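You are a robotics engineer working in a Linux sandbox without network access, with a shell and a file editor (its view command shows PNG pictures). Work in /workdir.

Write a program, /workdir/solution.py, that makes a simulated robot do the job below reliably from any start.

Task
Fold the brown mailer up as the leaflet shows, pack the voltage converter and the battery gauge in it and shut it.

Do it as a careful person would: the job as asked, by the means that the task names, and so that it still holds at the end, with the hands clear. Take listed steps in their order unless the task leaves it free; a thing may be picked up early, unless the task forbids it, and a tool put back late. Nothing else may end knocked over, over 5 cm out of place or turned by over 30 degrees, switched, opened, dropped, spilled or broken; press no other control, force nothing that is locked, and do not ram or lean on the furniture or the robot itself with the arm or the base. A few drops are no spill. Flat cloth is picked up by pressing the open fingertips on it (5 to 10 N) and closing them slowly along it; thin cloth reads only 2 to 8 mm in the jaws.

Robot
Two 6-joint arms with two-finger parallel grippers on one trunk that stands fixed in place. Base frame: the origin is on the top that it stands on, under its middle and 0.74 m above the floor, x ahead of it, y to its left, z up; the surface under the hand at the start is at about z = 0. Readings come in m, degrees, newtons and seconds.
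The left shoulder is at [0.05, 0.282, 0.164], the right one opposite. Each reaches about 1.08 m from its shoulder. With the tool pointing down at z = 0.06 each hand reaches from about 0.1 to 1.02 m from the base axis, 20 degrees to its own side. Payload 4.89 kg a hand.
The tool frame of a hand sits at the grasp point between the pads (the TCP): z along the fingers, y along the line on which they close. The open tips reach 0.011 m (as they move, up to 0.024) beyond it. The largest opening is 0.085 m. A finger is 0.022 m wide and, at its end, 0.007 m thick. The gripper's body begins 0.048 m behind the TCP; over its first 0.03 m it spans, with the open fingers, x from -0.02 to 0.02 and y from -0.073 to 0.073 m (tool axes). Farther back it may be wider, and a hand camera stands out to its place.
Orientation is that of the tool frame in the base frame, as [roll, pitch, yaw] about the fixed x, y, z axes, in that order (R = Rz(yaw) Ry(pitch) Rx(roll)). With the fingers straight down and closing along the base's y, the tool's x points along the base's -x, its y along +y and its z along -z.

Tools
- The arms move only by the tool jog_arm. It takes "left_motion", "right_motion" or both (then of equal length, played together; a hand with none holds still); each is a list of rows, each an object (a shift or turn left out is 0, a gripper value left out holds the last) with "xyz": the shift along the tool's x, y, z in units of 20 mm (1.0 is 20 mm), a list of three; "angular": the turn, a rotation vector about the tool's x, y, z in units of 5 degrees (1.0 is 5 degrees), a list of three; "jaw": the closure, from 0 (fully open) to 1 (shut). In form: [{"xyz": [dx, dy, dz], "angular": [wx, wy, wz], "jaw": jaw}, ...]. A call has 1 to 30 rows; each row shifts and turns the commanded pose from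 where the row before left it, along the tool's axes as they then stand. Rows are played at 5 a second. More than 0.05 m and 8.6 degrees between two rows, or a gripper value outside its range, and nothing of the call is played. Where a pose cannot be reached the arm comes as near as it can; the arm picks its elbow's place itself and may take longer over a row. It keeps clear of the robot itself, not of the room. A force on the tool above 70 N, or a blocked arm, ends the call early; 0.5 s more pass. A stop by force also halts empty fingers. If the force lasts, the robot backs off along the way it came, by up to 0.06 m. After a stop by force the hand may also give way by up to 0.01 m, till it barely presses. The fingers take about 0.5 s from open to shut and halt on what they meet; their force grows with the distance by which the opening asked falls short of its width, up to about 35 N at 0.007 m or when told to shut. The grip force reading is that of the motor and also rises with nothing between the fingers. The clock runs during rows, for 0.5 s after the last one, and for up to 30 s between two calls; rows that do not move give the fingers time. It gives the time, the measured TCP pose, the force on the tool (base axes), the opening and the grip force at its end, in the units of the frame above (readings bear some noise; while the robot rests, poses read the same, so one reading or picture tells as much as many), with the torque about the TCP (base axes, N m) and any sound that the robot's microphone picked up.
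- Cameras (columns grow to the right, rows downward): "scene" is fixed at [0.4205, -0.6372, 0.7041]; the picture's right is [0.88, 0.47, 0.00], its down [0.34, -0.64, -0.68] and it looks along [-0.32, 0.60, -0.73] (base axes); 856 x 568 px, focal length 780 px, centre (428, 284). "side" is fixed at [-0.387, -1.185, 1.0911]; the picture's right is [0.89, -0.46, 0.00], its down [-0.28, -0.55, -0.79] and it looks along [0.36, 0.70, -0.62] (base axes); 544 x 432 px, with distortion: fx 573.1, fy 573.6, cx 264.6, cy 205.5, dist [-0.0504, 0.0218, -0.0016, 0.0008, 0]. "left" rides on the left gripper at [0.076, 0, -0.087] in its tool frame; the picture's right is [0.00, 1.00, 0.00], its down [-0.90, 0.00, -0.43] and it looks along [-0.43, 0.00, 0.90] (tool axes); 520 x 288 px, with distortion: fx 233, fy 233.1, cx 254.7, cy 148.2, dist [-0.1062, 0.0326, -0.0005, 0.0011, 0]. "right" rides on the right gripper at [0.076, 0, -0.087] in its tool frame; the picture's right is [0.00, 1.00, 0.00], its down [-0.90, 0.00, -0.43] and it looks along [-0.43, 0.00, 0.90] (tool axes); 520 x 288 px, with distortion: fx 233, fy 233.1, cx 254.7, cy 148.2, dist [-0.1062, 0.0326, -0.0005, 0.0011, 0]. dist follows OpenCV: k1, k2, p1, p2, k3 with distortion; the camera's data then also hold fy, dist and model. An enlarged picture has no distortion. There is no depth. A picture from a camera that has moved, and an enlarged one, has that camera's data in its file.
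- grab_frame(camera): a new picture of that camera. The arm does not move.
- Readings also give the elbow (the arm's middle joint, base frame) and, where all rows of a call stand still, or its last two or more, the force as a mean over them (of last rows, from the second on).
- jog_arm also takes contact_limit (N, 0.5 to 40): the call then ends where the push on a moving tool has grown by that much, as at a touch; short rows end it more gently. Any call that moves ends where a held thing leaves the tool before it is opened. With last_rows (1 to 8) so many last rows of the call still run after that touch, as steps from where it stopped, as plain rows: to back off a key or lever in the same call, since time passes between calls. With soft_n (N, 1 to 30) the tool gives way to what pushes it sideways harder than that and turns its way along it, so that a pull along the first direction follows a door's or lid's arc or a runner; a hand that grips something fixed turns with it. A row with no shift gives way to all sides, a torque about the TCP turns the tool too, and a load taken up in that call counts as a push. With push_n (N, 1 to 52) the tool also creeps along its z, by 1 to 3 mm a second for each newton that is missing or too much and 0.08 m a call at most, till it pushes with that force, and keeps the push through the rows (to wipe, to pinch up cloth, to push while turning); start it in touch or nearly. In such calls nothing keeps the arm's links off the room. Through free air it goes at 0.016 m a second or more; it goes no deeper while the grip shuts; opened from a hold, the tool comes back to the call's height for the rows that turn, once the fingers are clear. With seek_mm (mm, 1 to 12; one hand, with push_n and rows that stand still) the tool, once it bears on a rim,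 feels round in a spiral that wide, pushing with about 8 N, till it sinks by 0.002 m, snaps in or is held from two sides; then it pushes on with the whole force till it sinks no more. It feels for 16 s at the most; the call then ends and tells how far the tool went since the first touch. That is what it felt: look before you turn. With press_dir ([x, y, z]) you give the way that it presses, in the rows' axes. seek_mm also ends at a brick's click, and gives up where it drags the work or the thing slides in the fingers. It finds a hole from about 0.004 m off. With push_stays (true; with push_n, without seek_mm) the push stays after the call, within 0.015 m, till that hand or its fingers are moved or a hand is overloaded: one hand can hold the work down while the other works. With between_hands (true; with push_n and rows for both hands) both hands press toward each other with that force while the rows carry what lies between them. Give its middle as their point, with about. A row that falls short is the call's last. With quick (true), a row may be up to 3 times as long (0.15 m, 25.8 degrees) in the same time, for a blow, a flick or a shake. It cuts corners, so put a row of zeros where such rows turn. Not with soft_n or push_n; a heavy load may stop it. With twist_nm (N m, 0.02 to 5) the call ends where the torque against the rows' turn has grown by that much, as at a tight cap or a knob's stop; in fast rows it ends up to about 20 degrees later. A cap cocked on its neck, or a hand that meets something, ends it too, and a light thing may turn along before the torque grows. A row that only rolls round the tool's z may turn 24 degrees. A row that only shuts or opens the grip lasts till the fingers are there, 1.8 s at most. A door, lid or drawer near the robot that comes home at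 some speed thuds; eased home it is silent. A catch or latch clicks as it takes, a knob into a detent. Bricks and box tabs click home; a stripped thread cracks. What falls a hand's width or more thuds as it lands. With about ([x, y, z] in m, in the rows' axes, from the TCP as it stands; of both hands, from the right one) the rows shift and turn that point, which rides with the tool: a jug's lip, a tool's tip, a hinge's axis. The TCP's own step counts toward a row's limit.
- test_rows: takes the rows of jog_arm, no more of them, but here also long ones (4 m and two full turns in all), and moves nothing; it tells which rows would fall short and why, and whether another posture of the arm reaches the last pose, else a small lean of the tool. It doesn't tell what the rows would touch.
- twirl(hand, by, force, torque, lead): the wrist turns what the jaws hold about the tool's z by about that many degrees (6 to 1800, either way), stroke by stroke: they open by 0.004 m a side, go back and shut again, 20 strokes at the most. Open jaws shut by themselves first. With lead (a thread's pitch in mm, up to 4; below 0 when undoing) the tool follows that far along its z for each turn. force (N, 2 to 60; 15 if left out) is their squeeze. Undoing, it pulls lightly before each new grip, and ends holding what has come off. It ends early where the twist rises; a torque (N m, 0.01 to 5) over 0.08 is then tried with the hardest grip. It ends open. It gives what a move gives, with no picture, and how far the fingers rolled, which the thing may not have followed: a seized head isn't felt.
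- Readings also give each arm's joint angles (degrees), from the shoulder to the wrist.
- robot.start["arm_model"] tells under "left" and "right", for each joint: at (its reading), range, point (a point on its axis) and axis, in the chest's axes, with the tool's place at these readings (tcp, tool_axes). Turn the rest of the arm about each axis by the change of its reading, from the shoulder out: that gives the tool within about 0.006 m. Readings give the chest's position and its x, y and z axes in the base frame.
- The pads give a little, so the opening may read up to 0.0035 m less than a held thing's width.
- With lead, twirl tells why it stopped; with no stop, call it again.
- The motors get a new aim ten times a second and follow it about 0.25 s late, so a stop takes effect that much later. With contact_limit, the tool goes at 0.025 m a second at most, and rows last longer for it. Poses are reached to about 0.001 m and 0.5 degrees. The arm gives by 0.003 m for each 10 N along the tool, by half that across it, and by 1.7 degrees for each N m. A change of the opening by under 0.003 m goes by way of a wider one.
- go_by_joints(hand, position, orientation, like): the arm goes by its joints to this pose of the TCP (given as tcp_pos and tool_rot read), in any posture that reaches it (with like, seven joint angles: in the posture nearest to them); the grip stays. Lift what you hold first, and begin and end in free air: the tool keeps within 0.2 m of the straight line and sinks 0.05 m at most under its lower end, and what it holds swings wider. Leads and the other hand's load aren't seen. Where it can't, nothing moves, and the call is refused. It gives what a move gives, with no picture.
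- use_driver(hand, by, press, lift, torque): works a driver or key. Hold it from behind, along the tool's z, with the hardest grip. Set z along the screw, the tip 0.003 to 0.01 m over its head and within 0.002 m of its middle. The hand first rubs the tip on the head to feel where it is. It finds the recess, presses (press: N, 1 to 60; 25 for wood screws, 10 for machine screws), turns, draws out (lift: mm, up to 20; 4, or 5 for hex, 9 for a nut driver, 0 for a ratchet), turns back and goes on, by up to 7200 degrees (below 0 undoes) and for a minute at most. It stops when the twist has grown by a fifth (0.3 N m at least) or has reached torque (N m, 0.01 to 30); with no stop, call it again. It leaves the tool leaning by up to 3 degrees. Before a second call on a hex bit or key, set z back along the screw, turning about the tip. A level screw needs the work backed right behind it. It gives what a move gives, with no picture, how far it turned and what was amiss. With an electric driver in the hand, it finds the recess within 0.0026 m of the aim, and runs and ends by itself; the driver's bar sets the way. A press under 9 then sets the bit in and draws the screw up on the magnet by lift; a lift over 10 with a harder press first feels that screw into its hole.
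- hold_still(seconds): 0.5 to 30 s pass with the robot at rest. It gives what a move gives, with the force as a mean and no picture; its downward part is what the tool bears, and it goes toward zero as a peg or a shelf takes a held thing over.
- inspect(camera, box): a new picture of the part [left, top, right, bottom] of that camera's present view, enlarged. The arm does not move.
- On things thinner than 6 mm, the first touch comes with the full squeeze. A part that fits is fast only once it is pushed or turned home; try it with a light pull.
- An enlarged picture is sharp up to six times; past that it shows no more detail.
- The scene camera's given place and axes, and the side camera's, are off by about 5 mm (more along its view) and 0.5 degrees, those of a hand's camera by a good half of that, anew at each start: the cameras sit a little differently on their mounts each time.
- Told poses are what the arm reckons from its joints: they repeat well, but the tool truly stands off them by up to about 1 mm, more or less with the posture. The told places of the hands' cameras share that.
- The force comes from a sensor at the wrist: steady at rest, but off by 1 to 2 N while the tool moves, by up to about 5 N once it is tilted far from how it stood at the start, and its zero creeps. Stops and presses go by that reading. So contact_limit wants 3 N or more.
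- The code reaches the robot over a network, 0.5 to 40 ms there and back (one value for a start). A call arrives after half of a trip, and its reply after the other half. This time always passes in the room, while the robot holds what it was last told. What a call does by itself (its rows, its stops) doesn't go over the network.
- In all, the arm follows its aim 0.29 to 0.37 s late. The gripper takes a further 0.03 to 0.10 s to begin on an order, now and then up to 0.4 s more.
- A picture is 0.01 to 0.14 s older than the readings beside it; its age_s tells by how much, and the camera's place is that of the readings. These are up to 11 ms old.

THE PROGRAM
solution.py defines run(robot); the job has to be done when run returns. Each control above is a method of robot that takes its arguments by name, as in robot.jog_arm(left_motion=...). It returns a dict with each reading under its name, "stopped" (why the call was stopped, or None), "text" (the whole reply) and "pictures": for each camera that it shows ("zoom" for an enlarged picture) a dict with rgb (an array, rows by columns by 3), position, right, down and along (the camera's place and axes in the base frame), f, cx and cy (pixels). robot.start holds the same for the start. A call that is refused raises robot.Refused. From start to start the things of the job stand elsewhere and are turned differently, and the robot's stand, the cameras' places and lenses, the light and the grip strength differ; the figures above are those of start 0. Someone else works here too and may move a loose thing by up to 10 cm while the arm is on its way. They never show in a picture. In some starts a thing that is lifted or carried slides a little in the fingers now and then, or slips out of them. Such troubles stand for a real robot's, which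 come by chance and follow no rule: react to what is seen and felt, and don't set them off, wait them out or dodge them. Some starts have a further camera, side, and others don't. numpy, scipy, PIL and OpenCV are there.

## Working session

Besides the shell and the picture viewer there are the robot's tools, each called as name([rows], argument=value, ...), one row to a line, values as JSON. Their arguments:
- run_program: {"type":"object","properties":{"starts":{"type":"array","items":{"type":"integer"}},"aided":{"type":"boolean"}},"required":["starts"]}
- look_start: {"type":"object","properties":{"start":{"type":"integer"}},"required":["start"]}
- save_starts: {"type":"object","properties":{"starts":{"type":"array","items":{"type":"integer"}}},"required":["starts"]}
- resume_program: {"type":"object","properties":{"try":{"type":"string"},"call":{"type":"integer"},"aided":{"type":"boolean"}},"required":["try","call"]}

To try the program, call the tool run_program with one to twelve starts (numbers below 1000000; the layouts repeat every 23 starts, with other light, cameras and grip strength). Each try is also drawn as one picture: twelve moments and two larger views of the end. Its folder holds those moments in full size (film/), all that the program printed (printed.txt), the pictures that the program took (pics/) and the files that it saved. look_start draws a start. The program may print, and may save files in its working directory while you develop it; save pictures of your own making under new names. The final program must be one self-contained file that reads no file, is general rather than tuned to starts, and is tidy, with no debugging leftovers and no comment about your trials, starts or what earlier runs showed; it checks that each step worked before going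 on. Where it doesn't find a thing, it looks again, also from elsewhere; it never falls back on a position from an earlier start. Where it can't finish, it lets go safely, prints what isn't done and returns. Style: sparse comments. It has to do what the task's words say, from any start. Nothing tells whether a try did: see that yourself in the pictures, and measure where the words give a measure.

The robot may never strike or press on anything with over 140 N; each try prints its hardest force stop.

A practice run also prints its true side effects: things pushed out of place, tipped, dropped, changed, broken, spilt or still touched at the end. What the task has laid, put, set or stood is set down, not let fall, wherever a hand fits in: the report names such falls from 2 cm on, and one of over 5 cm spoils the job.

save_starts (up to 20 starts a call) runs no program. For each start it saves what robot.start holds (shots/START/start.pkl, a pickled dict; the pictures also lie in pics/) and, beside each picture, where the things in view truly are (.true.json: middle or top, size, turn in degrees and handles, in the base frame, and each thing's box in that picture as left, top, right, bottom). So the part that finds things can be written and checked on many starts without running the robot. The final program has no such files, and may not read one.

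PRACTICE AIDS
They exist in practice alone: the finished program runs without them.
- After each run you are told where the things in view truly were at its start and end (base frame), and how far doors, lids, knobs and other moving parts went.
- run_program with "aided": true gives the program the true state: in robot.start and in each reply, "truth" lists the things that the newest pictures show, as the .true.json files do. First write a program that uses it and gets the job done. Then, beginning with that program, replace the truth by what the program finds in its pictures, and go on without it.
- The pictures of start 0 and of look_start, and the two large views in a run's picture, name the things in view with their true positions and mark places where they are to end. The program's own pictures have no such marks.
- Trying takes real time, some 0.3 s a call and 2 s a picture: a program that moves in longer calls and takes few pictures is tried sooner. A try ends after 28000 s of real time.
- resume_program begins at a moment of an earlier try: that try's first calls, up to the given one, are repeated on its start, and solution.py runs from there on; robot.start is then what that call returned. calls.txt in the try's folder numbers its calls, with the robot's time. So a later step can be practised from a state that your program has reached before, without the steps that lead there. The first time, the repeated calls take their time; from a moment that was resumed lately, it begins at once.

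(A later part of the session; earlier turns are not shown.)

run_program(starts=[0,2,3,5,6,8,10,13,14,16,20,21], aided=true)

```text
start 0: the program ran to its end; ended at 61 s after 22 calls; force stops 0; side effects: none; picture: runs/043_start0/film.png
truly, at the start (base frame, m): brown mailer middle [0.148, 0.132, 0.002], turned -64.0 degrees; voltage converter middle [0.207, -0.283, 0.012], turned 102.0 degrees; brown mailer inside top [0.151, 0.133, 0.003], turned -64.0 degrees; battery gauge middle [0.107, -0.103, 0.009], turned 23.0 degrees; mailer leaflet middle [0.51, 0.003, 0.133], turned -88.0 degrees; brown mailer tuck flap middle [0.36, 0.235, 0.002], turned to -0.0 degrees (shut 90.0, open 0.0); brown mailer lid middle [0.292, 0.202, 0.002], turned to -0.0 degrees (shut 90.0, open 0.0); brown mailer right lid wing middle [0.335, 0.113, 0.002], turned to 0.0 degrees (shut 90.0, open 0.0); brown mailer left lid wing middle [0.249, 0.29, 0.002], turned to 0.0 degrees (shut 90.0, open 0.0); brown mailer back wall middle [0.221, 0.167, 0.002], turned to -0.0 degrees (shut 90.0, open 0.0); brown mailer right back ear middle [0.266, 0.07, 0.002], turned to 0.0 degrees (shut 90.0, open 0.0); brown mailer left back ear middle [0.172, 0.263, 0.002], turned to 0.0 degrees (shut 90.0, open 0.0); brown mailer right inner wall middle [0.228, -0.033, 0.002], turned to -0.0 degrees (shut 90.0, open 0.0)
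truly, at the end (base frame, m): brown mailer middle [0.148, 0.132, 0.002], turned -64.0 degrees; voltage converter middle [0.207, -0.283, 0.012], turned 102.0 degrees; brown mailer inside top [0.151, 0.133, 0.003], turned -64.0 degrees; battery gauge middle [0.107, -0.103, 0.009], turned 23.0 degrees; brown mailer left lid wing middle [0.249, 0.29, 0.002], turned to 0.0 degrees (shut 90.0, open 0.0); brown mailer tuck flap middle [0.36, 0.235, 0.002], turned to -0.0 degrees (shut 90.0, open 0.0); brown mailer lid middle [0.292, 0.202, 0.002], turned to -0.0 degrees (shut 90.0, open 0.0); blue parts tray middle [0.168, -0.264, 0.006], turned -81.0 degrees; brown mailer left back ear middle [0.172, 0.263, 0.002], turned to 0.0 degrees (shut 90.0, open 0.0); brown mailer back wall middle [0.221, 0.167, 0.002], turned to -0.0 degrees (shut 90.0, open 0.0); brown mailer left inner wall middle [0.068, 0.296, 0.002], turned to -0.0 degrees (shut 90.0, open 0.0); brown mailer left wall top middle [0.082, 0.267, 0.002], turned to -0.0 degrees (shut 90.0, open 0.0)
truly, parts that move: brown mailer tuck flap turns from 90 (shut) to 0 (open) degrees: -0 at the start, -0 to -0 on the way, -0 at the end; brown mailer lid turns from 90 (shut) to 0 (open) degrees: -0 at the start, -0 to -0 on the way, -0 at the end; brown mailer right lid wing turns from 90 (shut) to 0 (open) degrees: 0 at the start, 0 to 0 on the way, 0 at the end; brown mailer left lid wing turns from 90 (shut) to 0 (open) degrees: 0 at the start, 0 to 0 on the way, 0 at the end; brown mailer back wall turns from 90 (shut) to 0 (open) degrees: -0 at the start, -0 to -0 on the way, -0 at the end; brown mailer right back ear turns from 90 (shut) to 0 (open) degrees: 0 at the start, 0 to 0 on the way, 0 at the end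; brown mailer left back ear turns from 90 (shut) to 0 (open) degrees: 0 at the start, 0 to 0 on the way, 0 at the end; brown mailer right inner wall turns from 90 (shut) to 0 (open) degrees: -0 at the start, -0 to -0 on the way, -0 at the end
True
left 2 the left hand finds no free way
left 4 the left hand finds no free way

start 2: the program ran to its end; ended at 67 s after 27 calls; force stops 0; side effects: none; picture: runs/043_start2/film.png
truly, at the start (base frame, m): brown mailer middle [0.159, -0.083, 0.002], turned 74.0 degrees; voltage converter middle [0.089, 0.209, 0.012], turned 3.0 degrees; brown mailer inside top [0.155, -0.082, 0.003], turned 74.0 degrees; battery gauge middle [0.221, 0.349, 0.009], turned 39.0 degrees; brass thumb nut middle [0.115, 0.962, 0.11], turned 90.0 degrees; motor end cover middle [0.115, 1.0, 0.092], turned 90.0 degrees; burnt brushplate middle [0.1, 0.81, 0.008], turned 102.0 degrees; brass thumb nut middle [0.115, 1.038, 0.11], turned 90.0 degrees; brown mailer right front ear middle [0.265, -0.001, 0.002], turned to -0.0 degrees (shut 90.0, open 0.0); brown mailer front wall middle [0.237, -0.105, 0.002], turned to 0.0 degrees (shut 90.0, open 0.0)
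truly, at the end (base frame, m): brown mailer middle [0.159, -0.083, 0.002], turned 74.0 degrees; voltage converter middle [0.089, 0.209, 0.012], turned 3.0 degrees; brown mailer inside top [0.155, -0.082, 0.003], turned 74.0 degrees; battery gauge middle [0.221, 0.349, 0.009], turned 39.0 degrees; brown mailer left front ear middle [0.207, -0.208, 0.002], turned to 0.0 degrees (shut 90.0, open 0.0); brown mailer left inner wall middle [0.11, -0.259, 0.002], turned to 0.0 degrees (shut 90.0, open 0.0); brown mailer left wall top middle [0.118, -0.228, 0.002], turned to 0.0 degrees (shut 90.0, open 0.0)
truly, parts that move: brown mailer right front ear turns from 90 (shut) to 0 (open) degrees: -0 at the start, -0 to -0 on the way, -0 at the end; brown mailer front wall turns from 90 (shut) to 0 (open) degrees: 0 at the start, 0 to 0 on the way, 0 at the end; brown mailer left front ear turns from 90 (shut) to 0 (open) degrees: 0 at the start, 0 to 0 on the way, 0 at the end; brown mailer right inner wall turns from 90 (shut) to 0 (open) degrees: 0 at the start, 0 to 0 on the way, 0 at the end; brown mailer right wall top turns from 90 (shut) to 0 (open) degrees: 0 at the start, 0 to 0 on the way, 0 at the end; brown mailer right outer wall turns from 90 (shut) to 0 (open) degrees: -0 at the start, -0 to -0 on the way, -0 at the end; brown mailer right back ear turns from 90 (shut) to 0 (open) degrees: -0 at the start, -0 to -0 on the way, -0 at the end; brown mailer right lid wing turns from 90 (shut) to 0 (open) degrees: -0 at the start, -0 to -0 on the way, -0 at the end
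True
   travel left err [-1.4  0.5  1.4] [ 0.1 -0.4  0.1]
   travel right err [-0.8 -0.8 -1.3] [-0.1 -1.   1.2]

start 3: the program ran to its end; ended at 62 s after 27 calls; force stops 0; side effects: none; picture: runs/043_start3/film.png
truly, at the start (base frame, m): brown mailer middle [0.226, -0.02, 0.002], turned 69.0 degrees; voltage converter middle [0.269, 0.182, 0.011], turned 172.0 degrees; brown mailer inside top [0.222, -0.019, 0.003], turned 69.0 degrees; battery gauge middle [0.224, 0.34, 0.009], turned -95.0 degrees; brass thumb nut middle [0.115, 0.962, 0.11], turned 90.0 degrees; burnt brushplate middle [0.1, 0.81, 0.008], turned 102.0 degrees; brown mailer right front ear middle [0.339, 0.052, 0.002], turned to -0.0 degrees (shut 90.0, open 0.0); motor end cover middle [0.115, 1.0, 0.092], turned 90.0 degrees; brown mailer front wall middle [0.301, -0.049, 0.002], turned to -0.0 degrees (shut 90.0, open 0.0); brass thumb nut middle [0.115, 1.038, 0.11], turned 90.0 degrees; brown mailer right wall top middle [0.28, 0.121, 0.002], turned to -0.0 degrees (shut 90.0, open 0.0); brown mailer right outer wall middle [0.268, 0.09, 0.002], turned to 0.0 degrees (shut 90.0, open 0.0); brown mailer right inner wall middle [0.292, 0.151, 0.002], turned to -0.0 degrees (shut 90.0, open 0.0)
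truly, at the end (base frame, m): brown mailer middle [0.226, -0.02, 0.002], turned 69.0 degrees; voltage converter middle [0.269, 0.182, 0.011], turned 172.0 degrees; brown mailer inside top [0.222, -0.019, 0.003], turned 69.0 degrees; battery gauge middle [0.224, 0.34, 0.009], turned -95.0 degrees; brown mailer right inner wall middle [0.292, 0.151, 0.002], turned to -0.0 degrees (shut 90.0, open 0.0); brown mailer left front ear middle [0.262, -0.149, 0.002], turned to -0.0 degrees (shut 90.0, open 0.0); brown mailer left inner wall middle [0.16, -0.191, 0.002], turned to -0.0 degrees (shut 90.0, open 0.0)
truly, parts that move: brown mailer right front ear turns from 90 (shut) to 0 (open) degrees: -0 at the start, -0 to -0 on the way, -0 at the end; brown mailer front wall turns from 90 (shut) to 0 (open) degrees: -0 at the start, -0 to -0 on the way, -0 at the end; brown mailer right wall top turns from 90 (shut) to 0 (open) degrees: -0 at the start, -0 to -0 on the way, -0 at the end; brown mailer right outer wall turns from 90 (shut) to 0 (open) degrees: 0 at the start, 0 to 0 on the way, 0 at the end; brown mailer right inner wall turns from 90 (shut) to 0 (open) degrees: -0 at the start, -0 to -0 on the way, -0 at the end; brown mailer right back ear turns from 90 (shut) to 0 (open) degrees: 0 at the start, 0 to 0 on the way, 0 at the end; brown mailer right lid wing turns from 90 (shut) to 0 (open) degrees: 0 at the start, 0 to 0 on the way, 0 at the end; brown mailer back wall turns from 90 (shut) to 0 (open) degrees: 0 at the start, 0 to 0 on the way, 0 at the end
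True
   travel right err [-1.4 -0.3  0.9] [ 0.3  0.6 -0.4]

start 5: the program ran to its end; ended at 67 s after 22 calls; force stops 0; side effects: none; picture: runs/043_start5/film.png
truly, at the start (base frame, m): brown mailer middle [0.195, -0.178, 0.002], turned 114.0 degrees; voltage converter middle [0.213, 0.263, 0.012], turned -37.0 degrees; brown mailer inside top [0.191, -0.179, 0.003], turned 114.0 degrees; battery gauge middle [0.166, 0.088, 0.009], turned -56.0 degrees; brown mailer left inner wall middle [0.268, -0.345, 0.002], turned to -0.0 degrees (shut 90.0, open 0.0); brown mailer left front ear middle [0.311, -0.244, 0.002], turned to -0.0 degrees (shut 90.0, open 0.0); brown mailer left wall top middle [0.256, -0.316, 0.002], turned to -0.0 degrees (shut 90.0, open 0.0); brown mailer left outer wall middle [0.242, -0.286, 0.002], turned to -0.0 degrees (shut 90.0, open 0.0); blue parts tray middle [0.247, 0.237, 0.006], turned 71.0 degrees
truly, at the end (base frame, m): brown mailer middle [0.195, -0.178, 0.002], turned 114.0 degrees; voltage converter middle [0.213, 0.263, 0.012], turned -37.0 degrees; brown mailer inside top [0.191, -0.179, 0.003], turned 114.0 degrees; battery gauge middle [0.166, 0.088, 0.009], turned -56.0 degrees; brown mailer left inner wall middle [0.268, -0.345, 0.002], turned to -0.0 degrees (shut 90.0, open 0.0); brown mailer left wall top middle [0.256, -0.316, 0.002], turned to -0.0 degrees (shut 90.0, open 0.0); brown mailer left outer wall middle [0.242, -0.286, 0.002], turned to -0.0 degrees (shut 90.0, open 0.0); brown mailer left front ear middle [0.311, -0.244, 0.002], turned to -0.0 degrees (shut 90.0, open 0.0); blue parts tray middle [0.247, 0.237, 0.006], turned 71.0 degrees; brown mailer left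 back ear middle [0.165, -0.308, 0.002], turned to 0.0 degrees (shut 90.0, open 0.0); brown mailer left lid wing middle [0.087, -0.332, 0.002], turned to 0.0 degrees (shut 90.0, open 0.0); brown mailer front wall middle [0.269, -0.145, 0.002], turned to 0.0 degrees (shut 90.0, open 0.0)
truly, parts that move: brown mailer left inner wall turns from 90 (shut) to 0 (open) degrees: -0 at the start, -0 to -0 on the way, -0 at the end; brown mailer left front ear turns from 90 (shut) to 0 (open) degrees: -0 at the start, -0 to -0 on the way, -0 at the end; brown mailer left wall top turns from 90 (shut) to 0 (open) degrees: -0 at the start, -0 to -0 on the way, -0 at the end; brown mailer left outer wall turns from 90 (shut) to 0 (open) degrees: -0 at the start, -0 to -0 on the way, -0 at the end; brown mailer left back ear turns from 90 (shut) to 0 (open) degrees: 0 at the start, 0 to 0 on the way, 0 at the end; brown mailer right inner wall turns from 90 (shut) to 0 (open) degrees: -0 at the start, -0 to -0 on the way, -0 at the end; brown mailer right front ear turns from 90 (shut) to 0 (open) degrees: -0 at the start, -0 to -0 on the way, -0 at the end; brown mailer right wall top turns from 90 (shut) to 0 (open) degrees: -0 at the start, -0 to -0 on the way, -0 at the end
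True
   travel left err [-1.3  0.7  0.6] [-0.5  0.2 -0.1]
right 2 the right hand finds no free way
right 4 the right hand finds no free way

start 6: the program ran to its end; ended at 63 s after 24 calls; force stops 0; side effects: none; picture: runs/043_start6/film.png
truly, at the start (base frame, m): brown mailer middle [0.159, 0.144, 0.002], turned -99.0 degrees; voltage converter middle [0.225, -0.22, 0.012], turned 11.0 degrees; brown mailer inside top [0.163, 0.144, 0.003], turned -99.0 degrees; battery gauge middle [0.226, -0.134, 0.009], turned 118.0 degrees; mailer leaflet middle [0.488, -0.087, 0.134], turned -98.0 degrees; brown mailer right lid wing middle [0.302, 0.022, 0.002], turned to 0.0 degrees (shut 90.0, open 0.0); blue parts tray middle [0.192, -0.26, 0.006], turned -62.0 degrees; brown mailer tuck flap middle [0.392, 0.108, 0.002], turned to -0.1 degrees (shut 90.0, open 0.0); brown mailer right back ear middle [0.221, 0.026, 0.002], turned to 0.0 degrees (shut 90.0, open 0.0); brown mailer left lid wing middle [0.333, 0.217, 0.002], turned to 0.0 degrees (shut 90.0, open 0.0); brown mailer lid middle [0.317, 0.119, 0.002], turned to 0.0 degrees (shut 90.0, open 0.0); brown mailer right inner wall middle [0.13, -0.036, 0.002], turned to -0.0 degrees (shut 90.0, open 0.0); brown mailer right wall top middle [0.135, -0.005, 0.002], turned to -0.0 degrees (shut 90.0, open 0.0)
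truly, at the end (base frame, m): brown mailer middle [0.159, 0.144, 0.002], turned -99.0 degrees; voltage converter middle [0.225, -0.22, 0.012], turned 11.0 degrees; brown mailer inside top [0.163, 0.144, 0.003], turned -99.0 degrees; battery gauge middle [0.226, -0.134, 0.009], turned 118.0 degrees; brown mailer left inner wall middle [0.187, 0.325, 0.002], turned to -0.0 degrees (shut 90.0, open 0.0); brown mailer left lid wing middle [0.333, 0.217, 0.002], turned to 0.0 degrees (shut 90.0, open 0.0); brown mailer left back ear middle [0.254, 0.238, 0.002], turned to -0.0 degrees (shut 90.0, open 0.0); brown mailer left wall top middle [0.182, 0.293, 0.002], turned to -0.0 degrees (shut 90.0, open 0.0); blue parts tray middle [0.192, -0.26, 0.006], turned -62.0 degrees; brown mailer left outer wall middle [0.177, 0.261, 0.002], turned to 0.0 degrees (shut 90.0, open 0.0); mailer leaflet middle [0.488, -0.087, 0.134], turned -98.0 degrees; brown mailer left front ear middle [0.097, 0.263, 0.002], turned to -0.0 degrees (shut 90.0, open 0.0); brown mailer lid middle [0.317, 0.119, 0.002], turned to 0.0 degrees (shut 90.0, open 0.0)
truly, parts that move: brown mailer right lid wing turns from 90 (shut) to 0 (open) degrees: 0 at the start, 0 to 0 on the way, 0 at the end; brown mailer tuck flap turns from 90 (shut) to 0 (open) degrees: -0.1 at the start, -0.1 to -0.1 on the way, -0.1 at the end; brown mailer right back ear turns from 90 (shut) to 0 (open) degrees: 0 at the start, 0 to 0 on the way, 0 at the end; brown mailer left lid wing turns from 90 (shut) to 0 (open) degrees: 0 at the start, 0 to 0 on the way, 0 at the end; brown mailer lid turns from 90 (shut) to 0 (open) degrees: 0 at the start, 0 to 0 on the way, 0 at the end; brown mailer right inner wall turns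 from 90 (shut) to 0 (open) degrees: -0 at the start, -0 to -0 on the way, -0 at the end; brown mailer right wall top turns from 90 (shut) to 0 (open) degrees: -0 at the start, -0 to -0 on the way, -0 at the end; brown mailer left inner wall turns from 90 (shut) to 0 (open) degrees: -0 at the start, -0 to -0 on the way, -0 at the end
True
left 2 the left hand finds no free way

start 8: the program ran to its end; ended at 69 s after 17 calls; force stops 0; side effects: none; picture: runs/043_start8/film.png
truly, at the start (base frame, m): brown mailer middle [0.141, -0.189, 0.002], turned 109.0 degrees; voltage converter middle [0.069, 0.195, 0.012], turned 134.0 degrees; brown mailer inside top [0.137, -0.19, 0.003], turned 109.0 degrees; battery gauge middle [0.172, 0.049, 0.009], turned 113.0 degrees; brown mailer left inner wall middle [0.201, -0.362, 0.002], turned to -0.0 degrees (shut 90.0, open 0.0); brown mailer left wall top middle [0.19, -0.332, 0.002], turned to -0.0 degrees (shut 90.0, open 0.0); brown mailer left front ear middle [0.251, -0.264, 0.002], turned to -0.0 degrees (shut 90.0, open 0.0); brown mailer left outer wall middle [0.18, -0.3, 0.002], turned to -0.0 degrees (shut 90.0, open 0.0); brown mailer left back ear middle [0.101, -0.317, 0.002], turned to -0.0 degrees (shut 90.0, open 0.0); brown mailer front wall middle [0.217, -0.162, 0.002], turned to -0.0 degrees (shut 90.0, open 0.0); brown mailer right front ear middle [0.18, -0.061, 0.002], turned to 0.0 degrees (shut 90.0, open 0.0); brown mailer left lid wing middle [0.021, -0.335, 0.002], turned to -0.0 degrees (shut 90.0, open 0.0)
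truly, at the end (base frame, m): brown mailer middle [0.141, -0.189, 0.002], turned 109.0 degrees; voltage converter middle [0.069, 0.195, 0.012], turned 134.0 degrees; brown mailer inside top [0.137, -0.19, 0.003], turned 109.0 degrees; battery gauge middle [0.172, 0.049, 0.009], turned 113.0 degrees; brown mailer left inner wall middle [0.201, -0.362, 0.002], turned to -0.0 degrees (shut 90.0, open 0.0); brown mailer left wall top middle [0.19, -0.332, 0.002], turned to -0.0 degrees (shut 90.0, open 0.0); brown mailer left front ear middle [0.251, -0.264, 0.002], turned to -0.0 degrees (shut 90.0, open 0.0); brown mailer left outer wall middle [0.18, -0.3, 0.002], turned to -0.0 degrees (shut 90.0, open 0.0); brown mailer left back ear middle [0.101, -0.317, 0.002], turned to -0.0 degrees (shut 90.0, open 0.0); brown mailer front wall middle [0.217, -0.162, 0.002], turned to -0.0 degrees (shut 90.0, open 0.0)
truly, parts that move: brown mailer left inner wall turns from 90 (shut) to 0 (open) degrees: -0 at the start, -0 to -0 on the way, -0 at the end; brown mailer left wall top turns from 90 (shut) to 0 (open) degrees: -0 at the start, -0 to -0 on the way, -0 at the end; brown mailer left front ear turns from 90 (shut) to 0 (open) degrees: -0 at the start, -0 to -0 on the way, -0 at the end; brown mailer left outer wall turns from 90 (shut) to 0 (open) degrees: -0 at the start, -0 to -0 on the way, -0 at the end; brown mailer left back ear turns from 90 (shut) to 0 (open) degrees: -0 at the start, -0 to -0 on the way, -0 at the end; brown mailer front wall turns from 90 (shut) to 0 (open) degrees: -0 at the start, -0 to -0 on the way, -0 at the end; brown mailer right front ear turns from 90 (shut) to 0 (open) degrees: 0 at the start, 0 to 0 on the way, 0 at the end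; brown mailer left lid wing turns from 90 (shut) to 0 (open) degrees: -0 at the start, -0 to -0 on the way, -0 at the end
True
left 2 the left hand finds no free way
left 4 the left hand finds no free way
right 2 the right hand finds no free way
right 4 the right hand finds no free way

start 10: the program ran to its end; ended at 66 s after 27 calls; force stops 0; side effects: none; picture: runs/043_start10/film.png
truly, at the start (base frame, m): brown mailer middle [0.199, -0.084, 0.002], turned 76.0 degrees; voltage converter middle [0.018, 0.273, 0.012], turned 75.0 degrees; brown mailer inside top [0.195, -0.083, 0.003], turned 76.0 degrees; battery gauge middle [0.229, 0.236, 0.009], turned -60.0 degrees; brown mailer right front ear middle [0.302, 0.001, 0.002], turned to -0.0 degrees (shut 90.0, open 0.0); brown mailer front wall middle [0.277, -0.104, 0.002], turned to 0.0 degrees (shut 90.0, open 0.0); brown mailer left front ear middle [0.25, -0.208, 0.002], turned to -0.0 degrees (shut 90.0, open 0.0); brown mailer right outer wall middle [0.228, 0.03, 0.002], turned to -0.0 degrees (shut 90.0, open 0.0)
truly, at the end (base frame, m): brown mailer middle [0.199, -0.084, 0.002], turned 76.0 degrees; voltage converter middle [0.018, 0.273, 0.012], turned 75.0 degrees; brown mailer inside top [0.195, -0.083, 0.003], turned 76.0 degrees; battery gauge middle [0.229, 0.236, 0.009], turned -60.0 degrees; brown mailer left front ear middle [0.25, -0.208, 0.002], turned to -0.0 degrees (shut 90.0, open 0.0); brown mailer left inner wall middle [0.155, -0.262, 0.002], turned to -0.0 degrees (shut 90.0, open 0.0); brown mailer left wall top middle [0.162, -0.231, 0.002], turned to -0.0 degrees (shut 90.0, open 0.0); brown mailer left outer wall middle [0.17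, -0.199, 0.002], turned to -0.0 degrees (shut 90.0, open 0.0)
truly, parts that move: brown mailer right front ear turns from 90 (shut) to 0 (open) degrees: -0 at the start, -0 to -0 on the way, -0 at the end; brown mailer front wall turns from 90 (shut) to 0 (open) degrees: 0 at the start, 0 to 0 on the way, 0 at the end; brown mailer left front ear turns from 90 (shut) to 0 (open) degrees: -0 at the start, -0 to -0 on the way, -0 at the end; brown mailer right outer wall turns from 90 (shut) to 0 (open) degrees: -0 at the start, -0 to -0 on the way, -0 at the end; brown mailer left inner wall turns from 90 (shut) to 0 (open) degrees: -0 at the start, -0 to -0 on the way, -0 at the end; brown mailer left wall top turns from 90 (shut) to 0 (open) degrees: -0 at the start, -0 to -0 on the way, -0 at the end; brown mailer right inner wall turns from 90 (shut) to 0 (open) degrees: -0 at the start, -0 to -0 on the way, -0 at the end; brown mailer right wall top turns from 90 (shut) to 0 (open) degrees: -0 at the start, -0 to -0 on the way, -0 at the end
True

start 13: the program ran to its end; ended at 65 s after 22 calls; force stops 0; side effects: none; picture: runs/043_start13/film.png
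truly, at the start (base frame, m): brown mailer middle [0.15, -0.161, 0.002], turned 55.0 degrees; voltage converter middle [0.013, 0.202, 0.012], turned -146.0 degrees; brown mailer inside top [0.147, -0.159, 0.003], turned 55.0 degrees; battery gauge middle [0.232, 0.104, 0.009], turned 5.0 degrees; brown mailer right inner wall middle [0.255, -0.012, 0.002], turned to -0.0 degrees (shut 90.0, open 0.0); brown mailer right front ear middle [0.277, -0.119, 0.002], turned to -0.0 degrees (shut 90.0, open 0.0); brown mailer right wall top middle [0.237, -0.038, 0.002], turned to -0.0 degrees (shut 90.0, open 0.0); brown mailer right outer wall middle [0.218, -0.065, 0.002], turned to -0.0 degrees (shut 90.0, open 0.0)
truly, at the end (base frame, m): brown mailer middle [0.15, -0.161, 0.002], turned 55.0 degrees; voltage converter middle [0.013, 0.202, 0.012], turned -146.0 degrees; brown mailer inside top [0.147, -0.159, 0.003], turned 55.0 degrees; battery gauge middle [0.232, 0.104, 0.009], turned 5.0 degrees; brown mailer left front ear middle [0.154, -0.295, 0.002], turned to -0.0 degrees (shut 90.0, open 0.0); brown mailer front wall middle [0.217, -0.208, 0.002], turned to 0.0 degrees (shut 90.0, open 0.0); brown mailer left outer wall middle [0.083, -0.258, 0.002], turned to -0.0 degrees (shut 90.0, open 0.0)
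truly, parts that move: brown mailer right inner wall turns from 90 (shut) to 0 (open) degrees: -0 at the start, -0 to -0 on the way, -0 at the end; brown mailer right front ear turns from 90 (shut) to 0 (open) degrees: -0 at the start, -0 to -0 on the way, -0 at the end; brown mailer right wall top turns from 90 (shut) to 0 (open) degrees: -0 at the start, -0 to -0 on the way, -0 at the end; brown mailer right outer wall turns from 90 (shut) to 0 (open) degrees: -0 at the start, -0 to -0 on the way, -0 at the end; brown mailer left front ear turns from 90 (shut) to 0 (open) degrees: -0 at the start, -0 to -0 on the way, -0 at the end; brown mailer front wall turns from 90 (shut) to 0 (open) degrees: 0 at the start, 0 to 0 on the way, 0 at the end; brown mailer right lid wing turns from 90 (shut) to 0 (open) degrees: 0 at the start, 0 to 0 on the way, 0 at the end; brown mailer right back ear turns from 90 (shut) to 0 (open) degrees: 0 at the start, 0 to 0 on the way, 0 at the end
True
   travel left err [ 1.6 -0.7 -0.9] [ 0.6  0.  -0.4]
right 2 the right hand finds no free way
right 4 the right hand finds no free way
   travel right err [-1.5  0.3  0.8] [-0.3  1.2  1.2]

start 14: the program ran to its end; ended at 59 s after 27 calls; force stops 0; side effects: none; picture: runs/043_start14/film.png
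truly, at the start (base frame, m): brown mailer middle [0.28, -0.08, 0.002], turned 88.0 degrees; voltage converter middle [0.043, 0.15, 0.008], turned 25.0 degrees; brown mailer inside top [0.276, -0.079, 0.003], turned 88.0 degrees; battery gauge middle [0.346, 0.107, 0.011], turned 119.0 degrees; brown mailer left front ear middle [0.357, -0.189, 0.002], turned to -0.0 degrees (shut 90.0, open 0.0); brown mailer front wall middle [0.361, -0.082, 0.002], turned to 0.0 degrees (shut 90.0, open 0.0); brown mailer left inner wall middle [0.275, -0.262, 0.002], turned to 0.0 degrees (shut 90.0, open 0.0); brown mailer left wall top middle [0.276, -0.23, 0.002], turned to 0.0 degrees (shut 90.0, open 0.0); brown mailer left outer wall middle [0.277, -0.198, 0.002], turned to -0.0 degrees (shut 90.0, open 0.0); brown mailer right inner wall middle [0.285, 0.103, 0.002], turned to 0.0 degrees (shut 90.0, open 0.0); brown mailer right front ear middle [0.363, 0.026, 0.002], turned to -0.0 degrees (shut 90.0, open 0.0); brown mailer right wall top middle [0.284, 0.071, 0.002], turned to -0.0 degrees (shut 90.0, open 0.0); brown mailer right outer wall middle [0.283, 0.038, 0.002], turned to -0.0 degrees (shut 90.0, open 0.0)
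truly, at the end (base frame, m): brown mailer middle [0.28, -0.08, 0.002], turned 88.0 degrees; voltage converter middle [0.043, 0.15, 0.008], turned 25.0 degrees; brown mailer inside top [0.276, -0.079, 0.003], turned 88.0 degrees; battery gauge middle [0.346, 0.107, 0.011], turned 119.0 degrees; brown mailer left inner wall middle [0.275, -0.262, 0.002], turned to 0.0 degrees (shut 90.0, open 0.0); brown mailer left wall top middle [0.276, -0.23, 0.002], turned to 0.0 degrees (shut 90.0, open 0.0); brown mailer left front ear middle [0.357, -0.189, 0.002], turned to -0.0 degrees (shut 90.0, open 0.0); brown mailer left outer wall middle [0.277, -0.198, 0.002], turned to -0.0 degrees (shut 90.0, open 0.0); brown mailer left back ear middle [0.198, -0.185, 0.002], turned to 0.0 degrees (shut 90.0, open 0.0); blue parts tray middle [0.152, 0.214, 0.006], turned 70.0 degrees
truly, parts that move: brown mailer left front ear turns from 90 (shut) to 0 (open) degrees: -0 at the start, -0 to -0 on the way, -0 at the end; brown mailer front wall turns from 90 (shut) to 0 (open) degrees: 0 at the start, 0 to 0 on the way, 0 at the end; brown mailer left inner wall turns from 90 (shut) to 0 (open) degrees: 0 at the start, 0 to 0 on the way, 0 at the end; brown mailer left wall top turns from 90 (shut) to 0 (open) degrees: 0 at the start, 0 to 0 on the way, 0 at the end; brown mailer left outer wall turns from 90 (shut) to 0 (open) degrees: -0 at the start, -0 to -0 on the way, -0 at the end; brown mailer right inner wall turns from 90 (shut) to 0 (open) degrees: 0 at the start, 0 to 0 on the way, 0 at the end; brown mailer right front ear turns from 90 (shut) to 0 (open) degrees: -0 at the start, -0 to -0 on the way, -0 at the end; brown mailer right wall top turns from 90 (shut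) to 0 (open) degrees: -0 at the start, -0 to -0 on the way, -0 at the end
True

start 16: the program ran to its end; ended at 65 s after 27 calls; force stops 0; side effects: none; picture: runs/043_start16/film.png
truly, at the start (base frame, m): brown mailer middle [0.14, 0.082, 0.002], turned -101.0 degrees; voltage converter middle [0.01, -0.227, 0.008], turned 84.0 degrees; brown mailer inside top [0.144, 0.082, 0.003], turned -101.0 degrees; battery gauge middle [0.011, -0.129, 0.009], turned 178.0 degrees; mailer leaflet middle [0.496, 0.098, 0.134], turned -88.0 degrees; brown mailer tuck flap middle [0.372, 0.036, 0.002], turned to -0.1 degrees (shut 90.0, open 0.0); brown mailer left lid wing middle [0.317, 0.148, 0.002], turned to 0.0 degrees (shut 90.0, open 0.0); brown mailer lid middle [0.297, 0.051, 0.002], turned to 0.0 degrees (shut 90.0, open 0.0); brown mailer right lid wing middle [0.278, -0.046, 0.002], turned to -0.0 degrees (shut 90.0, open 0.0)
truly, at the end (base frame, m): brown mailer middle [0.14, 0.082, 0.002], turned -101.0 degrees; voltage converter middle [0.01, -0.227, 0.008], turned 84.0 degrees; brown mailer inside top [0.144, 0.082, 0.003], turned -101.0 degrees; battery gauge middle [0.011, -0.129, 0.009], turned 178.0 degrees; blue parts tray middle [0.191, -0.259, 0.006], turned -59.0 degrees; brown mailer left inner wall middle [0.176, 0.262, 0.002], turned to 0.0 degrees (shut 90.0, open 0.0); brown mailer left wall top middle [0.169, 0.23, 0.002], turned to 0.0 degrees (shut 90.0, open 0.0); brown mailer left back ear middle [0.239, 0.172, 0.002], turned to 0.0 degrees (shut 90.0, open 0.0); brown mailer left lid wing middle [0.317, 0.148, 0.002], turned to 0.0 degrees (shut 90.0, open 0.0); mailer leaflet middle [0.496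, 0.098, 0.134], turned -88.0 degrees; brown mailer left outer wall middle [0.163, 0.198, 0.002], turned to 0.0 degrees (shut 90.0, open 0.0)
truly, parts that move: brown mailer tuck flap turns from 90 (shut) to 0 (open) degrees: -0.1 at the start, -0.1 to -0.1 on the way, -0.1 at the end; brown mailer left lid wing turns from 90 (shut) to 0 (open) degrees: 0 at the start, 0 to 0 on the way, 0 at the end; brown mailer lid turns from 90 (shut) to 0 (open) degrees: 0 at the start, 0 to 0 on the way, 0 at the end; brown mailer right lid wing turns from 90 (shut) to 0 (open) degrees: -0 at the start, -0 to -0 on the way, -0 at the end; brown mailer left inner wall turns from 90 (shut) to 0 (open) degrees: 0 at the start, 0 to 0 on the way, 0 at the end; brown mailer left wall top turns from 90 (shut) to 0 (open) degrees: 0 at the start, 0 to 0 on the way, 0 at the end; brown mailer left back ear turns from 90 (shut) to 0 (open) degrees: 0 at the start, 0 to 0 on the way, 0 at the end; brown mailer left outer wall turns from 90 (shut) to 0 (open) degrees: 0 at the start, 0 to 0 on the way, 0 at the end
True
   travel left err [1.3 0.  0.8] [-0.6 -0.5 -0.1]

start 20: the program ran to its end; ended at 66 s after 27 calls; force stops 0; side effects: none; picture: runs/043_start20/film.png
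truly, at the start (base frame, m): brown mailer middle [0.177, -0.098, 0.002], turned 58.0 degrees; voltage converter middle [0.283, 0.222, 0.008], turned 172.0 degrees; brown mailer inside top [0.173, -0.096, 0.003], turned 58.0 degrees; battery gauge middle [0.188, 0.358, 0.009], turned -164.0 degrees; brass thumb nut middle [0.115, 0.962, 0.11], turned 90.0 degrees; motor end cover middle [0.115, 1.0, 0.092], turned 90.0 degrees; burnt brushplate middle [0.1, 0.81, 0.008], turned 102.0 degrees; brass thumb nut middle [0.115, 1.038, 0.11], turned 90.0 degrees; brown mailer right front ear middle [0.301, -0.049, 0.002], turned to -0.0 degrees (shut 90.0, open 0.0); brown mailer right inner wall middle [0.273, 0.057, 0.002], turned to -0.0 degrees (shut 90.0, open 0.0)
truly, at the end (base frame, m): brown mailer middle [0.177, -0.098, 0.002], turned 58.0 degrees; voltage converter middle [0.283, 0.222, 0.008], turned 172.0 degrees; brown mailer inside top [0.173, -0.096, 0.003], turned 58.0 degrees; battery gauge middle [0.188, 0.358, 0.009], turned -164.0 degrees; brown mailer left front ear middle [0.188, -0.232, 0.002], turned to -0.0 degrees (shut 90.0, open 0.0); blue parts tray middle [0.138, 0.245, 0.006], turned 84.0 degrees; brown mailer front wall middle [0.245, -0.141, 0.002], turned to 0.0 degrees (shut 90.0, open 0.0)
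truly, parts that move: brown mailer right front ear turns from 90 (shut) to 0 (open) degrees: -0 at the start, -0 to -0 on the way, -0 at the end; brown mailer right inner wall turns from 90 (shut) to 0 (open) degrees: -0 at the start, -0 to -0 on the way, -0 at the end; brown mailer left front ear turns from 90 (shut) to 0 (open) degrees: -0 at the start, -0 to -0 on the way, -0 at the end; brown mailer right wall top turns from 90 (shut) to 0 (open) degrees: -0 at the start, -0 to -0 on the way, -0 at the end; brown mailer right back ear turns from 90 (shut) to 0 (open) degrees: 0 at the start, 0 to 0 on the way, 0 at the end; brown mailer right lid wing turns from 90 (shut) to 0 (open) degrees: 0 at the start, 0 to 0 on the way, 0 at the end; brown mailer right outer wall turns from 90 (shut) to 0 (open) degrees: -0 at the start, -0 to -0 on the way, -0 at the end; brown mailer back wall turns from 90 (shut) to 0 (open) degrees: -0 at the start, -0 to -0 on the way, -0 at the end
True
   travel right err [-1.3 -0.8  0.2] [-0.2  0.2  0. ]
   travel right err [-2.4 -0.9  1.6] [-0.1 -0.1 -0.1]

start 21: the program ran to its end; ended at 66 s after 17 calls; force stops 0; side effects: none; picture: runs/043_start21/film.png
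truly, at the start (base frame, m): brown mailer middle [0.105, -0.155, 0.002], turned 107.0 degrees; voltage converter middle [0.03, 0.184, 0.012], turned 119.0 degrees; brown mailer inside top [0.101, -0.156, 0.003], turned 107.0 degrees; battery gauge middle [0.243, 0.271, 0.009], turned -134.0 degrees
truly, at the end (base frame, m): brown mailer middle [0.105, -0.155, 0.002], turned 107.0 degrees; voltage converter middle [0.03, 0.184, 0.012], turned 119.0 degrees; brown mailer inside top [0.101, -0.156, 0.003], turned 107.0 degrees; battery gauge middle [0.243, 0.271, 0.009], turned -134.0 degrees; brown mailer left inner wall middle [0.159, -0.33, 0.002], turned to -0.0 degrees (shut 90.0, open 0.0); brown mailer left wall top middle [0.15, -0.299, 0.002], turned to -0.0 degrees (shut 90.0, open 0.0); brown mailer left front ear middle [0.213, -0.234, 0.002], turned to -0.0 degrees (shut 90.0, open 0.0); brown mailer left outer wall middle [0.14, -0.268, 0.002], turned to -0.0 degrees (shut 90.0, open 0.0)
truly, parts that move: brown mailer left inner wall turns from 90 (shut) to 0 (open) degrees: -0 at the start, -0 to -0 on the way, -0 at the end; brown mailer left wall top turns from 90 (shut) to 0 (open) degrees: -0 at the start, -0 to -0 on the way, -0 at the end; brown mailer left front ear turns from 90 (shut) to 0 (open) degrees: -0 at the start, -0 to -0 on the way, -0 at the end; brown mailer left outer wall turns from 90 (shut) to 0 (open) degrees: -0 at the start, -0 to -0 on the way, -0 at the end; brown mailer right front ear turns from 90 (shut) to 0 (open) degrees: 0 at the start, 0 to 0 on the way, 0 at the end; brown mailer right inner wall turns from 90 (shut) to 0 (open) degrees: 0 at the start, 0 to 0 on the way, 0 at the end; brown mailer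 right wall top turns from 90 (shut) to 0 (open) degrees: 0 at the start, 0 to 0 on the way, 0 at the end; brown mailer right outer wall turns from 90 (shut) to 0 (open) degrees: 0 at the start, 0 to 0 on the way, 0 at the end
True
left 2 the left hand finds no free way
left 4 the left hand finds no free way
right 2 the right hand finds no free way
right 4 the right hand finds no free way
```

```bash
cd /workdir
python3 - <<'E'
import pickle,numpy as np,cv2
rows=[]
for s in (3,6,10,21):
    shots,box=pickle.load(open(f'runs/043_start{s}/survey.pkl','rb'))
    g={(h,k):p['rgb'] for h,k,p,a in shots}
    rows.append(np.hstack([g['left',0],g['left',3],g['right',1]]))
cv2.imwrite('v.png',np.vstack(rows)[...,::-1])
E
```

```text
(no output)
```

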